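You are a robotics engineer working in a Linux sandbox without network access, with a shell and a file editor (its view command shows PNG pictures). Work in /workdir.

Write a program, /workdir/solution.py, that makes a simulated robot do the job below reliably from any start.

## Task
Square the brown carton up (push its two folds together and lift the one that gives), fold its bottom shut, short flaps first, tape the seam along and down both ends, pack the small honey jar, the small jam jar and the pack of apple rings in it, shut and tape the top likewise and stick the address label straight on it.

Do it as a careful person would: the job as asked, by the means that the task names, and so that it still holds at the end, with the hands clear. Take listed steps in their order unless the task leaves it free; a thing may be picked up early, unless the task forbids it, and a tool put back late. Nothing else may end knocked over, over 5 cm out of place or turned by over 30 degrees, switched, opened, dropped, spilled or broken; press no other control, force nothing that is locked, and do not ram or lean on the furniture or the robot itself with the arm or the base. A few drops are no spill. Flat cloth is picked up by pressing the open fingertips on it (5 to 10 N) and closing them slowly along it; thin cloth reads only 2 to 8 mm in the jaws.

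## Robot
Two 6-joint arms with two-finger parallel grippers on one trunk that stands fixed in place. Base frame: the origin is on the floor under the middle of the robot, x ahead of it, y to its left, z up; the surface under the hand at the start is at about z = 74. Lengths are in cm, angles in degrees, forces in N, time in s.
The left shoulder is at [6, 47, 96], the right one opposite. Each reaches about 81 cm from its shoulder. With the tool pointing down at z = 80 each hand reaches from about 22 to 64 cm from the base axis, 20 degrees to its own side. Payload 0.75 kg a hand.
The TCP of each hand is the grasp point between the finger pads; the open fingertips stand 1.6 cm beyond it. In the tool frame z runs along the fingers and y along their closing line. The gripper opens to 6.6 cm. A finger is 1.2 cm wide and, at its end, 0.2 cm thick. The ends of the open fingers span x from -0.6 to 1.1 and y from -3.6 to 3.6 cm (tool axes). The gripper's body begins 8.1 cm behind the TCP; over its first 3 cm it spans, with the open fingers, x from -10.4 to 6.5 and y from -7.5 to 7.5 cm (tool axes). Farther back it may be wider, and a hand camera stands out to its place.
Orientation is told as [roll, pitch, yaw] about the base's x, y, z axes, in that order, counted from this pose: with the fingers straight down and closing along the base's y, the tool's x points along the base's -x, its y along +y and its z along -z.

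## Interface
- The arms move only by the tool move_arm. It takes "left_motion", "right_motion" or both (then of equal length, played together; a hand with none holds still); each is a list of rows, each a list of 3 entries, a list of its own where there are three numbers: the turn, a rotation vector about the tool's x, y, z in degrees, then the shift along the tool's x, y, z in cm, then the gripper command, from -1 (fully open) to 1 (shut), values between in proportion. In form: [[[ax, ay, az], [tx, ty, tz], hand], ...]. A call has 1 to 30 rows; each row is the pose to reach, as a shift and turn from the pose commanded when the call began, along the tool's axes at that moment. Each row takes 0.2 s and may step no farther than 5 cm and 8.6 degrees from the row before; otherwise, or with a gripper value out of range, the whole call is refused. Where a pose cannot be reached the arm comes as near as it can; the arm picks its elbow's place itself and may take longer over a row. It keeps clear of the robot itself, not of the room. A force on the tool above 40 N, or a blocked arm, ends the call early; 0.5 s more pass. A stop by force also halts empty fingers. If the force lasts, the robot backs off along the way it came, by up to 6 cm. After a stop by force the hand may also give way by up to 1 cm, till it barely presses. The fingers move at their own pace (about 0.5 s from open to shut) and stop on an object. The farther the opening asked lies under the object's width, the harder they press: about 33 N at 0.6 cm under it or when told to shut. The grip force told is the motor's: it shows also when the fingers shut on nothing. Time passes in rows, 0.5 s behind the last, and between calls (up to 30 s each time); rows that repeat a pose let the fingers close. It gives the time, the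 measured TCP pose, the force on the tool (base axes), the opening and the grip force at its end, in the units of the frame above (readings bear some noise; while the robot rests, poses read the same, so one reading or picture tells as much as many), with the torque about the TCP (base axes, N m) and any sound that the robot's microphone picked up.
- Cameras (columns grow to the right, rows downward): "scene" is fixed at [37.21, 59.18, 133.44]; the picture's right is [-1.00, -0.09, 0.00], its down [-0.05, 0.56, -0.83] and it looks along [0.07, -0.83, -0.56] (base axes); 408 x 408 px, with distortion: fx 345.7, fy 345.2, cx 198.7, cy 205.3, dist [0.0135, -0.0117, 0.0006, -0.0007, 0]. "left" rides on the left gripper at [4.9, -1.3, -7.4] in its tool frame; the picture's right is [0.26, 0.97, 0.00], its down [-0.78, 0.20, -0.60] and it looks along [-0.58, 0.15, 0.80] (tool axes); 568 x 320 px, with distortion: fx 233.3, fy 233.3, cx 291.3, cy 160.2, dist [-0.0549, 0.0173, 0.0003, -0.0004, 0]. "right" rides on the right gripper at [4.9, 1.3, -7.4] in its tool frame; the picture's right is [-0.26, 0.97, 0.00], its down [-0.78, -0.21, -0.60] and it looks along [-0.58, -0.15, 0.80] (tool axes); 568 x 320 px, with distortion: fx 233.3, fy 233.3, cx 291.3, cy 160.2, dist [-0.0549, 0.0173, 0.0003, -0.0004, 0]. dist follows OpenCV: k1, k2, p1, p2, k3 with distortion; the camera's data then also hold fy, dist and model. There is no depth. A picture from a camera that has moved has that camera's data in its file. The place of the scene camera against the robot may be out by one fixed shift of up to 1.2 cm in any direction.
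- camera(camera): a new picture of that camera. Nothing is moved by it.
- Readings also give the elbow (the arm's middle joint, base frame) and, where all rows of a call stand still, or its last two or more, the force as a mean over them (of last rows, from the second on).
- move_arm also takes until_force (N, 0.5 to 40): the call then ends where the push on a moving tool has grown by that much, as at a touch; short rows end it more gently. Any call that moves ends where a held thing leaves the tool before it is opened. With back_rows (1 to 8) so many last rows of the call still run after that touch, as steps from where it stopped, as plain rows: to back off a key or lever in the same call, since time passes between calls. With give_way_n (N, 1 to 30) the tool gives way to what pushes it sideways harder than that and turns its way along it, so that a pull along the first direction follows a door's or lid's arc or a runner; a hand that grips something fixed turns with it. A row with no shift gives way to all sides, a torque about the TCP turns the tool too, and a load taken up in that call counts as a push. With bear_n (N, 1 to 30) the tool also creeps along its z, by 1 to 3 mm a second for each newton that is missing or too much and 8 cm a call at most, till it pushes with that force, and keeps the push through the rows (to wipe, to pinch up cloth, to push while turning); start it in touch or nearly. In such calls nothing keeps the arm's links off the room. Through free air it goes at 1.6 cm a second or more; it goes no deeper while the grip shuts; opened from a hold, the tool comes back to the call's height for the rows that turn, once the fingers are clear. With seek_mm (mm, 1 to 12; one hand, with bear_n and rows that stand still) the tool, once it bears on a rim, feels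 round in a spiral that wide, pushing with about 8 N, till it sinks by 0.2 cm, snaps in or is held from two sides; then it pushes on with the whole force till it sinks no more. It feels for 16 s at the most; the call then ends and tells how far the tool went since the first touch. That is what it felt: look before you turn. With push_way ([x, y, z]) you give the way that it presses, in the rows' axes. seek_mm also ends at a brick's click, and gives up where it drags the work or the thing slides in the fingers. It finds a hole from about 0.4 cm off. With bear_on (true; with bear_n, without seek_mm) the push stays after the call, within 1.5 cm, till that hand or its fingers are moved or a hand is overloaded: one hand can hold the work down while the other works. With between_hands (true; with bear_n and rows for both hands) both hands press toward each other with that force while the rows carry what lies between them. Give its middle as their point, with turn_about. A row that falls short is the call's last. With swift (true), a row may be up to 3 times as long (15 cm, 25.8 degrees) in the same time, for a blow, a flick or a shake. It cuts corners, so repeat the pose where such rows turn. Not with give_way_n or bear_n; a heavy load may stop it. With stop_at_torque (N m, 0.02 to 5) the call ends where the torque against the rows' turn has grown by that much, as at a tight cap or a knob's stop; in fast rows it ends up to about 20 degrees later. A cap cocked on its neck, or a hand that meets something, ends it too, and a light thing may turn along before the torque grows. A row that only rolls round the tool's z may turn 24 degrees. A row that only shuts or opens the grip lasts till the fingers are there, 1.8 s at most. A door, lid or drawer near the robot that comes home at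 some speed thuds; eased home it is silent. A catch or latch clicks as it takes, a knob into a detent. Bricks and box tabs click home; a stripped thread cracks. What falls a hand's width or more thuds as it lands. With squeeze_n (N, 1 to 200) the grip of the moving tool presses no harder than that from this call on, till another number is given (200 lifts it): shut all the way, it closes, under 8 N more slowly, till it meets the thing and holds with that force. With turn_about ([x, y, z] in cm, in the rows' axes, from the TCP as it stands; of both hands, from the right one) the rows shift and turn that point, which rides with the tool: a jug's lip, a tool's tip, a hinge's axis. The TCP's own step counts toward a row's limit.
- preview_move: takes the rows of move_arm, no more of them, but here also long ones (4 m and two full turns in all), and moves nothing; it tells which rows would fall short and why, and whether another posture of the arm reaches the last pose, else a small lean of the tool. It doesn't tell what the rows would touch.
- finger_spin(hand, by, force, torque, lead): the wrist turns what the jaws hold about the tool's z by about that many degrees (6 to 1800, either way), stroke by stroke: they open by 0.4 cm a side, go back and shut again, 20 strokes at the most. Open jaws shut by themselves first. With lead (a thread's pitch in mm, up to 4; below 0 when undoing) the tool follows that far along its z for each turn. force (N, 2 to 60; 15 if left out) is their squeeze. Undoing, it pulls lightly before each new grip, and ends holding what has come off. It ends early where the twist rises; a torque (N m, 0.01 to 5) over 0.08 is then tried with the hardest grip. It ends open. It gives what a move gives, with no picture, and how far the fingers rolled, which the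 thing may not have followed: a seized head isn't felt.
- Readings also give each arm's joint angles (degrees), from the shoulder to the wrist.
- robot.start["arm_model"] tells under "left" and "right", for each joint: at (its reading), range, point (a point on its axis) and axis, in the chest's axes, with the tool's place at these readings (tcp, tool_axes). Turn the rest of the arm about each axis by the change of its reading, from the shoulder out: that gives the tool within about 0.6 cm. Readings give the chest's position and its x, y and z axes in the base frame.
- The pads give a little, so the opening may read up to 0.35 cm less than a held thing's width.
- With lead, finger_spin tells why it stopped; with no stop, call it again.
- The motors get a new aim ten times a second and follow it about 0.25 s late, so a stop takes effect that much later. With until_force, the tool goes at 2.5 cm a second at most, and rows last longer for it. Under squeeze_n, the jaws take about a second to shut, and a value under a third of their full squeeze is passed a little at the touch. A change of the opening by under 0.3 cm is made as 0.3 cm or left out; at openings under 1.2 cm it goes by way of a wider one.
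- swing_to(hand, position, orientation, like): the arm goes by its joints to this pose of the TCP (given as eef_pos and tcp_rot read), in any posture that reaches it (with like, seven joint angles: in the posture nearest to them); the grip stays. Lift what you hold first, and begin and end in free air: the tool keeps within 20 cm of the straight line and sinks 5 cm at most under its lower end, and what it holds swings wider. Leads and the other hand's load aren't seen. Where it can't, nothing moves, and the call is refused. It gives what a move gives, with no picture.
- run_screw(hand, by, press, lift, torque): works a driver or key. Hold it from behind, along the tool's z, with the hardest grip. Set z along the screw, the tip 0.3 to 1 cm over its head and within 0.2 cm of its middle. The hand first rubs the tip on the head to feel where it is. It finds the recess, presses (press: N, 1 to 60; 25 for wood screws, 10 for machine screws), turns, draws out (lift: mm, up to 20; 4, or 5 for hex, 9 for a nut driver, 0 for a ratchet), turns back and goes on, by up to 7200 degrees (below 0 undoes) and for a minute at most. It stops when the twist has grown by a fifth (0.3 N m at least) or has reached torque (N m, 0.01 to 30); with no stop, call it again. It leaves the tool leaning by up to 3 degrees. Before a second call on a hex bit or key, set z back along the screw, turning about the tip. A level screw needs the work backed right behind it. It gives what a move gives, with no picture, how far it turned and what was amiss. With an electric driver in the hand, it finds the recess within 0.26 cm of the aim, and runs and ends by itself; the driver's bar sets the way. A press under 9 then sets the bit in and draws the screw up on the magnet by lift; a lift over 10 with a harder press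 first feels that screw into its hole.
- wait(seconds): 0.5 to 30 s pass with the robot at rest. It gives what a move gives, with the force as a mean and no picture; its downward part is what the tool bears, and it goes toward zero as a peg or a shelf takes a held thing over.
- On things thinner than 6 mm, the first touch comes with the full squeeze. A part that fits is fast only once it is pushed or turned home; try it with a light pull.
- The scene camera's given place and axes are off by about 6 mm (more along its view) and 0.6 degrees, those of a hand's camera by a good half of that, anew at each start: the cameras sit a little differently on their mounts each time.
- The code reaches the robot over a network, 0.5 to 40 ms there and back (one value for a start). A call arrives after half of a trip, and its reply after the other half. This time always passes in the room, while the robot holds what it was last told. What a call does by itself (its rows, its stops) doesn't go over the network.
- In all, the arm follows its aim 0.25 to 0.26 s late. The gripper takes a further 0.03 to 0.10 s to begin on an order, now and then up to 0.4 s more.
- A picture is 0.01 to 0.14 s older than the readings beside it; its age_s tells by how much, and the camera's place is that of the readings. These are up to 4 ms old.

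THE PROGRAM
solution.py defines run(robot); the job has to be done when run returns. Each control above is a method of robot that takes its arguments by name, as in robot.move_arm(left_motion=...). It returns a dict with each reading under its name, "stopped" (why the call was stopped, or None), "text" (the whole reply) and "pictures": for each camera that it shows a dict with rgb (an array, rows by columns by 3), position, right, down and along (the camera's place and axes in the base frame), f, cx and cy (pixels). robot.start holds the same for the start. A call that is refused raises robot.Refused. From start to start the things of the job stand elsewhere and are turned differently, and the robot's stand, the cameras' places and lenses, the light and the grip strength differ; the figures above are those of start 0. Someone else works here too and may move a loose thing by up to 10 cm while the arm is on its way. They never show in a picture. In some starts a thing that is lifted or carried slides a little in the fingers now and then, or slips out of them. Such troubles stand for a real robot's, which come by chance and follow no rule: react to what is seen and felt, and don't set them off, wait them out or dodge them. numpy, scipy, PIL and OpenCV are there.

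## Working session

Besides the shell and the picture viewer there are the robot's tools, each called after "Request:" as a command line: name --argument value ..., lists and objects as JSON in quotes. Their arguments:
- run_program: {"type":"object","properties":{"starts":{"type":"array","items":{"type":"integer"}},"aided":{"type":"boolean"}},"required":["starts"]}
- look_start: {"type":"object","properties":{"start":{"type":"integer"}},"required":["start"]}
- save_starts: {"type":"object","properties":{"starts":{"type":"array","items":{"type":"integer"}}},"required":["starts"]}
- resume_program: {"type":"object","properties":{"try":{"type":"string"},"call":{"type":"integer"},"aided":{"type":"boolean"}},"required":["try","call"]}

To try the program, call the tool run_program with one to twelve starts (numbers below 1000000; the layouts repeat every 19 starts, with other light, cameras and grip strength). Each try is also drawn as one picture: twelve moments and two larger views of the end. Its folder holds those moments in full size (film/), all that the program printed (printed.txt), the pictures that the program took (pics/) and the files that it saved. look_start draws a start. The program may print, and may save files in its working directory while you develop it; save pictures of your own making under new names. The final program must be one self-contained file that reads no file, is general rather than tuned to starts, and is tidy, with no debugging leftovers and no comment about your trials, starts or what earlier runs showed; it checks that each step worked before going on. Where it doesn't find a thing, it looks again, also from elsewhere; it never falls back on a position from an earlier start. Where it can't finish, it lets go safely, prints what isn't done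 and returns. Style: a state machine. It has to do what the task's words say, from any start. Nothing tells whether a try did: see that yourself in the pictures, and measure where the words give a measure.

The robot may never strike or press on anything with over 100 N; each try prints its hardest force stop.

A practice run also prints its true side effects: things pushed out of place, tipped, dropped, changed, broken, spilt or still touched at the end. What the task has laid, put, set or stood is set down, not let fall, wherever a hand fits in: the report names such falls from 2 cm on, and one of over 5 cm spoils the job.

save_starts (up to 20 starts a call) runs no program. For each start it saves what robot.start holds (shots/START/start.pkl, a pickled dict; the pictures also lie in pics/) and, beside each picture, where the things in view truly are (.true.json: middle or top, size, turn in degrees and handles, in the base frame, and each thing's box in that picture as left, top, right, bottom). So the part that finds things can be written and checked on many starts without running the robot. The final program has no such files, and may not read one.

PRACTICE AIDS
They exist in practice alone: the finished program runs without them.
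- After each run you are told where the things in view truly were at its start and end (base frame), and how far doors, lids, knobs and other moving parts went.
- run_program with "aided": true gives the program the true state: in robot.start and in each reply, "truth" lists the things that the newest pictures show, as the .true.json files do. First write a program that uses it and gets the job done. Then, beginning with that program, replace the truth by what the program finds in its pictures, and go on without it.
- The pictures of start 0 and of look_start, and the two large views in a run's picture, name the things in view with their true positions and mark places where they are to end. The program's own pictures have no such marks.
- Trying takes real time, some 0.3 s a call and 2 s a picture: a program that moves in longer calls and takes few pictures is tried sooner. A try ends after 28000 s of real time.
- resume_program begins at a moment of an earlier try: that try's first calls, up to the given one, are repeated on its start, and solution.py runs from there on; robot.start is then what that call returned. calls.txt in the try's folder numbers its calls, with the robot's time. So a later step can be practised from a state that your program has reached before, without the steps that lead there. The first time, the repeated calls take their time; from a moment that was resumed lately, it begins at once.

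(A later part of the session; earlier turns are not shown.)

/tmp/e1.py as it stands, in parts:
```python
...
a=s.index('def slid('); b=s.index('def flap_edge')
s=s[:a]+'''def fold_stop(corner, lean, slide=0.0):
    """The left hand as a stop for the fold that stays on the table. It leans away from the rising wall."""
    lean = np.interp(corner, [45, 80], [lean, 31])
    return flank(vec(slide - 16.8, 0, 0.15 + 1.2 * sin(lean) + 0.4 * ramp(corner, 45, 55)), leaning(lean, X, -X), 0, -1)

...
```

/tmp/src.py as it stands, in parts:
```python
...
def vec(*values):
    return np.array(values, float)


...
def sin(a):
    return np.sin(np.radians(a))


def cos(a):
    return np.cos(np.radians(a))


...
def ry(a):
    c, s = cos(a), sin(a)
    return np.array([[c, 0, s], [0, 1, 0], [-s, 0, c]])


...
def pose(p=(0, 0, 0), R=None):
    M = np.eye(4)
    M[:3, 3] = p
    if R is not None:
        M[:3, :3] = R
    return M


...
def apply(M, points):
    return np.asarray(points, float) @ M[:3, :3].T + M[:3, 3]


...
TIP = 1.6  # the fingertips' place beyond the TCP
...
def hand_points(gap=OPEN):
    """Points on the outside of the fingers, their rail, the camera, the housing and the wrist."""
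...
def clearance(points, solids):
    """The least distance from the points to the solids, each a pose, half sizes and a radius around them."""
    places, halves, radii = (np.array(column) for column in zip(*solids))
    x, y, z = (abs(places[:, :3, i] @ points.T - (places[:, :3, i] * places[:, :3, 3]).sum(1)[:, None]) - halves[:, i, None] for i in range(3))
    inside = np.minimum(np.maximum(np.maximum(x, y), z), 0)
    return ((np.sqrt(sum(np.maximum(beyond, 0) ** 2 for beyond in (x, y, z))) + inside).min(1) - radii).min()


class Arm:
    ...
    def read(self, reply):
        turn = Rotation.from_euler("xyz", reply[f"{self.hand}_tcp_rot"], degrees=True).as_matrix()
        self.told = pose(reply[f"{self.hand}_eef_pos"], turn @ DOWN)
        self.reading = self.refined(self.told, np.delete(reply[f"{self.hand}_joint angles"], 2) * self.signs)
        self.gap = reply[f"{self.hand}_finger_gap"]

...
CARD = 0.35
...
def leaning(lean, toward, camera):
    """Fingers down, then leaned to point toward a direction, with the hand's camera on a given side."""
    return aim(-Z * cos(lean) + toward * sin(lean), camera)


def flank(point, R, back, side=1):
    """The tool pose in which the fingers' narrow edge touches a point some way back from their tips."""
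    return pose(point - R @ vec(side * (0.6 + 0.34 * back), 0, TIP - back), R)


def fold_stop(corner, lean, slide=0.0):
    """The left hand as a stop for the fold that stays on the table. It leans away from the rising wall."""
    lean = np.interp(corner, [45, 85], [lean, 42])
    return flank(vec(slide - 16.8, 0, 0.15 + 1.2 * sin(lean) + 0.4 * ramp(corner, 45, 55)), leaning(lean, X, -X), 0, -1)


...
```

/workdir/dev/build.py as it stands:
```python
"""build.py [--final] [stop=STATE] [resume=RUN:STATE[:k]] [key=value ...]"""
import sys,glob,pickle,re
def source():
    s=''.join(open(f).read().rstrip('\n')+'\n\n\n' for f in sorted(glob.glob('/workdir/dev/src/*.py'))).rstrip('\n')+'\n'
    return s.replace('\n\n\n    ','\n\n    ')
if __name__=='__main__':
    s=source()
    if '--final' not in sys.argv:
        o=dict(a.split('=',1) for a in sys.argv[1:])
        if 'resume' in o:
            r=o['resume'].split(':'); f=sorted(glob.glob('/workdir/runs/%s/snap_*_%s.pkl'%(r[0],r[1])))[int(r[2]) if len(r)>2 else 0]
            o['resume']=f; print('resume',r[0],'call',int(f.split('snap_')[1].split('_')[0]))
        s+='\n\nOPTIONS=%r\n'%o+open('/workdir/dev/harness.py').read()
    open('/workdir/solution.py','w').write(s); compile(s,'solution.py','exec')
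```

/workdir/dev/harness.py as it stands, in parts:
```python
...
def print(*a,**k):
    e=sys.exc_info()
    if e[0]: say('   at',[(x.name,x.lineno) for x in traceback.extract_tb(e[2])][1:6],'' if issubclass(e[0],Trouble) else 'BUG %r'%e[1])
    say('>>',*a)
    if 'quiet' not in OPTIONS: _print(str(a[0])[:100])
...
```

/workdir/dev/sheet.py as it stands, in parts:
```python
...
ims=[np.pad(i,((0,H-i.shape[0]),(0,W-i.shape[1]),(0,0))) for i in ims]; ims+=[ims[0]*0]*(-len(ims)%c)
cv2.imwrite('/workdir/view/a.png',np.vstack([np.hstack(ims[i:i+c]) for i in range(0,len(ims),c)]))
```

```bash
cd /workdir; sed -n 70,90p dev/report.py; cat > /tmp/a.py <<'E'
import cv2,glob,numpy as np
ims=[]
for st in(23,6,35,17,19,22,30):
    for f in sorted(glob.glob('/workdir/runs/069_start%d/tape_*.png'%st),key=lambda f:int(f.split('_')[-1][:-4]))[:-1]:
        im=cv2.imread(f); print(f,im.shape)
        if st in(23,6): im=(255*(im/255)**.7).astype('uint8'); cv2.putText(im,f[-20:],(3,13),0,.45,(0,255,255),1); ims.append(im)
H=max(i.shape[0] for i in ims); W=max(i.shape[1] for i in ims)
ims=[np.pad(i,((0,H-i.shape[0]),(0,W-i.shape[1]),(0,0))) for i in ims]; c=2; ims+=[ims[0]*0]*(-len(ims)%c)
cv2.imwrite('/workdir/view/a.png',np.vstack([np.hstack(ims[i:i+c]) for i in range(0,len(ims),c)]))
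E
python3 /tmp/a.py | head -4
```

```text
def unrolled(p,F,k=12):
    s,w=np.meshgrid(np.arange(-20,20,1/k),np.arange(8,-8,-1/k)); u=np.clip(s,-10.35,10.35); z=.35-(abs(s)-abs(u))
    px,seen=p.project(apply(F,np.stack([u,w,z],-1))); im=p.sample(p.rgb,px)[...,::-1]*seen[...,None]
    eye=apply(inverse(F),p.pose[:3,3]); im[(s>10.35)&(eye[0]<12)|(s<-10.35)&(eye[0]>-12)]=0
    im=np.clip(255*(im/255)**.8,0,255).astype('uint8')
    for c in range(10):
        for sg in(1,-1): x=int((sg*(10.35+c)+20)*k); im[:(14 if c%5==0 else 6),x]=255
    im[8*k,::8]=255
    return im
def gun_err(job,px):
    t=px.seen['red tape gun']; M=job.arms['right'].tool; G=M@job.gun_held
    return 'centre%s handle%s'%(f1(apply(inverse(G)@job.dev_T,t['centre'])),f1(apply(inverse(G)@job.dev_T,t['handles'][0])))
/workdir/runs/069_start23/tape_479.png (144, 1440, 3)
/workdir/runs/069_start23/tape_857.png (144, 1440, 3)
/workdir/runs/069_start23/tape_928.png (144, 1440, 3)
/workdir/runs/069_start6/tape_318.png (144, 1440, 3)
```

```bash
cd /workdir; cat > /tmp/a.py <<'E'
import cv2,glob,numpy as np
ims=[]
for st,ns in((23,(479,857,928)),(6,(794,)),(35,(773,))):
    for n in ns:
        im=cv2.imread('/workdir/runs/069_start%d/tape_%d.png'%(st,n)); im=(255*(im/255)**.8).astype('uint8'); cv2.putText(im,'%d %d'%(st,n),(3,130),0,.45,(0,255,255),1); ims.append(im)
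cv2.imwrite('/workdir/view/a.png',np.vstack(ims))
E
python3 /tmp/a.py
```

```text
(no output)
```

View /workdir/view/a.png

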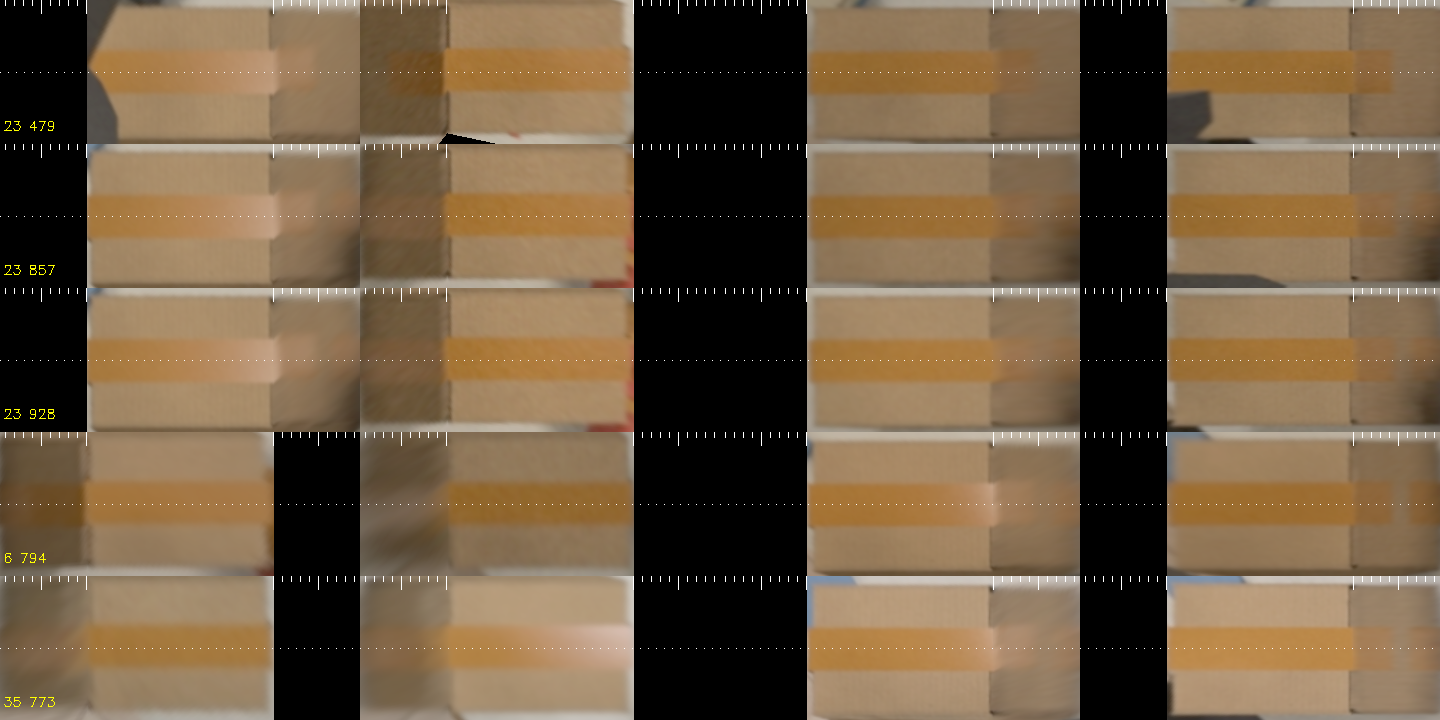

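```bash
cd /workdir; cp -r dev/src dev/src_069; cat > /tmp/a.py <<'E'
exec(open('/workdir/dev/vlib.py').read())
from scipy.spatial.distance import cdist
def fl(corner,lean,back):
    fold=vec(2.8+14*cos(corner)+CARD*sin(corner),0,0.2+14.45*sin(corner)); return flank(fold,leaning(lean,-X,X),back,-1)
for corner in(85,95,100,105):
    Lh=fold_stop(corner,20); LP=apply(Lh,hand_points(4.0)); box=(pose((-7+7*cos(corner),0,.35+7*sin(corner))),)
    top=[(pose((-7+14*cos(corner),0,14.45*sin(corner))),vec(10.35,12,.2),0)]
    wall=[(pose((-17,0,.35))@pose(R=ry(-corner))@pose((7,0,.17)),vec(7.3,12,.18),0)]
    far=LP[np.linalg.norm(LP-apply(Lh,Z*TIP),axis=1)>5]
    print(corner,'left-top %.1f left-wall %.1f'%(clearance(far,top),clearance(far,wall)),[ '%d: %.1f/%.1f'%(lean,cdist(LP,apply(fl(corner,lean,2),hand_points(4.0))).min(),clearance(apply(fl(corner,lean,2),hand_points(4.0))[:60],top)) for lean in(-22,-25,-28,-32,-38)])
E
python3 /tmp/a.py; cat dev/ed.py
```

```text
85 left-top 2.7 left-wall 1.8 ['-22: 6.3/6.8', '-25: 5.8/6.5', '-28: 5.5/6.3', '-32: 4.8/6.0', '-38: 4.0/5.4']
95 left-top 2.1 left-wall 0.9 ['-22: 3.9/6.8', '-25: 3.4/6.5', '-28: 3.0/6.3', '-32: 2.5/6.0', '-38: 1.7/5.4']
100 left-top 2.1 left-wall 0.4 ['-22: 2.8/6.8', '-25: 2.2/6.5', '-28: 1.9/6.3', '-32: 1.4/6.0', '-38: 0.8/5.4']
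105 left-top 2.0 left-wall -0.1 ['-22: 1.6/6.8', '-25: 0.9/6.5', '-28: 0.9/6.3', '-32: 0.8/6.0', '-38: 0.1/5.4']
def sub(f,a,b):
    import glob
    p=glob.glob('/workdir/dev/src/'+f+'*')[0]; s=open(p).read(); assert s.count(a)==1,(f,a[:60],s.count(a)); open(p,'w').write(s.replace(a,b))
def method(f,name,new):
    """replace a method/function by name"""
    import glob,re
    p=glob.glob('/workdir/dev/src/'+f+'*')[0]; s=open(p).read()
    m=re.search(r'^( *)def %s\(.*?(?=\n\n+(?:\1(?:def |@|# -)|[A-Za-z#@])|\Z)'%name,s,re.S|re.M); assert m,name
    open(p,'w').write(s[:m.start()]+new.strip('\n')+s[m.end():])
```

```bash
cd /workdir && ls && ls dev dev/src && wc -l dev/src/*.py
```

```text
dev
pics
runs
shots
solution.py
start0
view
dev:
__pycache__
brief.py
build.py
cal053.pkl
calls.py
casts.py
crop.py
dry.py
dry2.py
dryall.sh
dryhooks.py
ed.py
exp_close.py
exp_flap.py
exp_flip.py
exp_fold.py
exp_gun.py
exp_long.py
exp_pack.py
exp_square.py
exp_stand.py
exp_tape.py
exp_top.py
exp_vflip.py
gunlib.py
gunlog.py
harness.py
laydraw.py
layouts.pkl
layouts.py
lib.py
montage.py
old
report.py
sheet.py
show.py
src
src_065
src_069
sysid.py
sysid2.py
sysid3.py
vlib.py
x.py
x1.py
x_near.py
x_over.py
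x_probe.py

dev/src:
a_geometry.py
b_robot.py
c_vision.py
d_things.py
e_poses.py
f_bench.py
g_job.py
   149 dev/src/a_geometry.py
   336 dev/src/b_robot.py
   319 dev/src/c_vision.py
   107 dev/src/d_things.py
   133 dev/src/e_poses.py
   277 dev/src/f_bench.py
   708 dev/src/g_job.py
  2029 total
```

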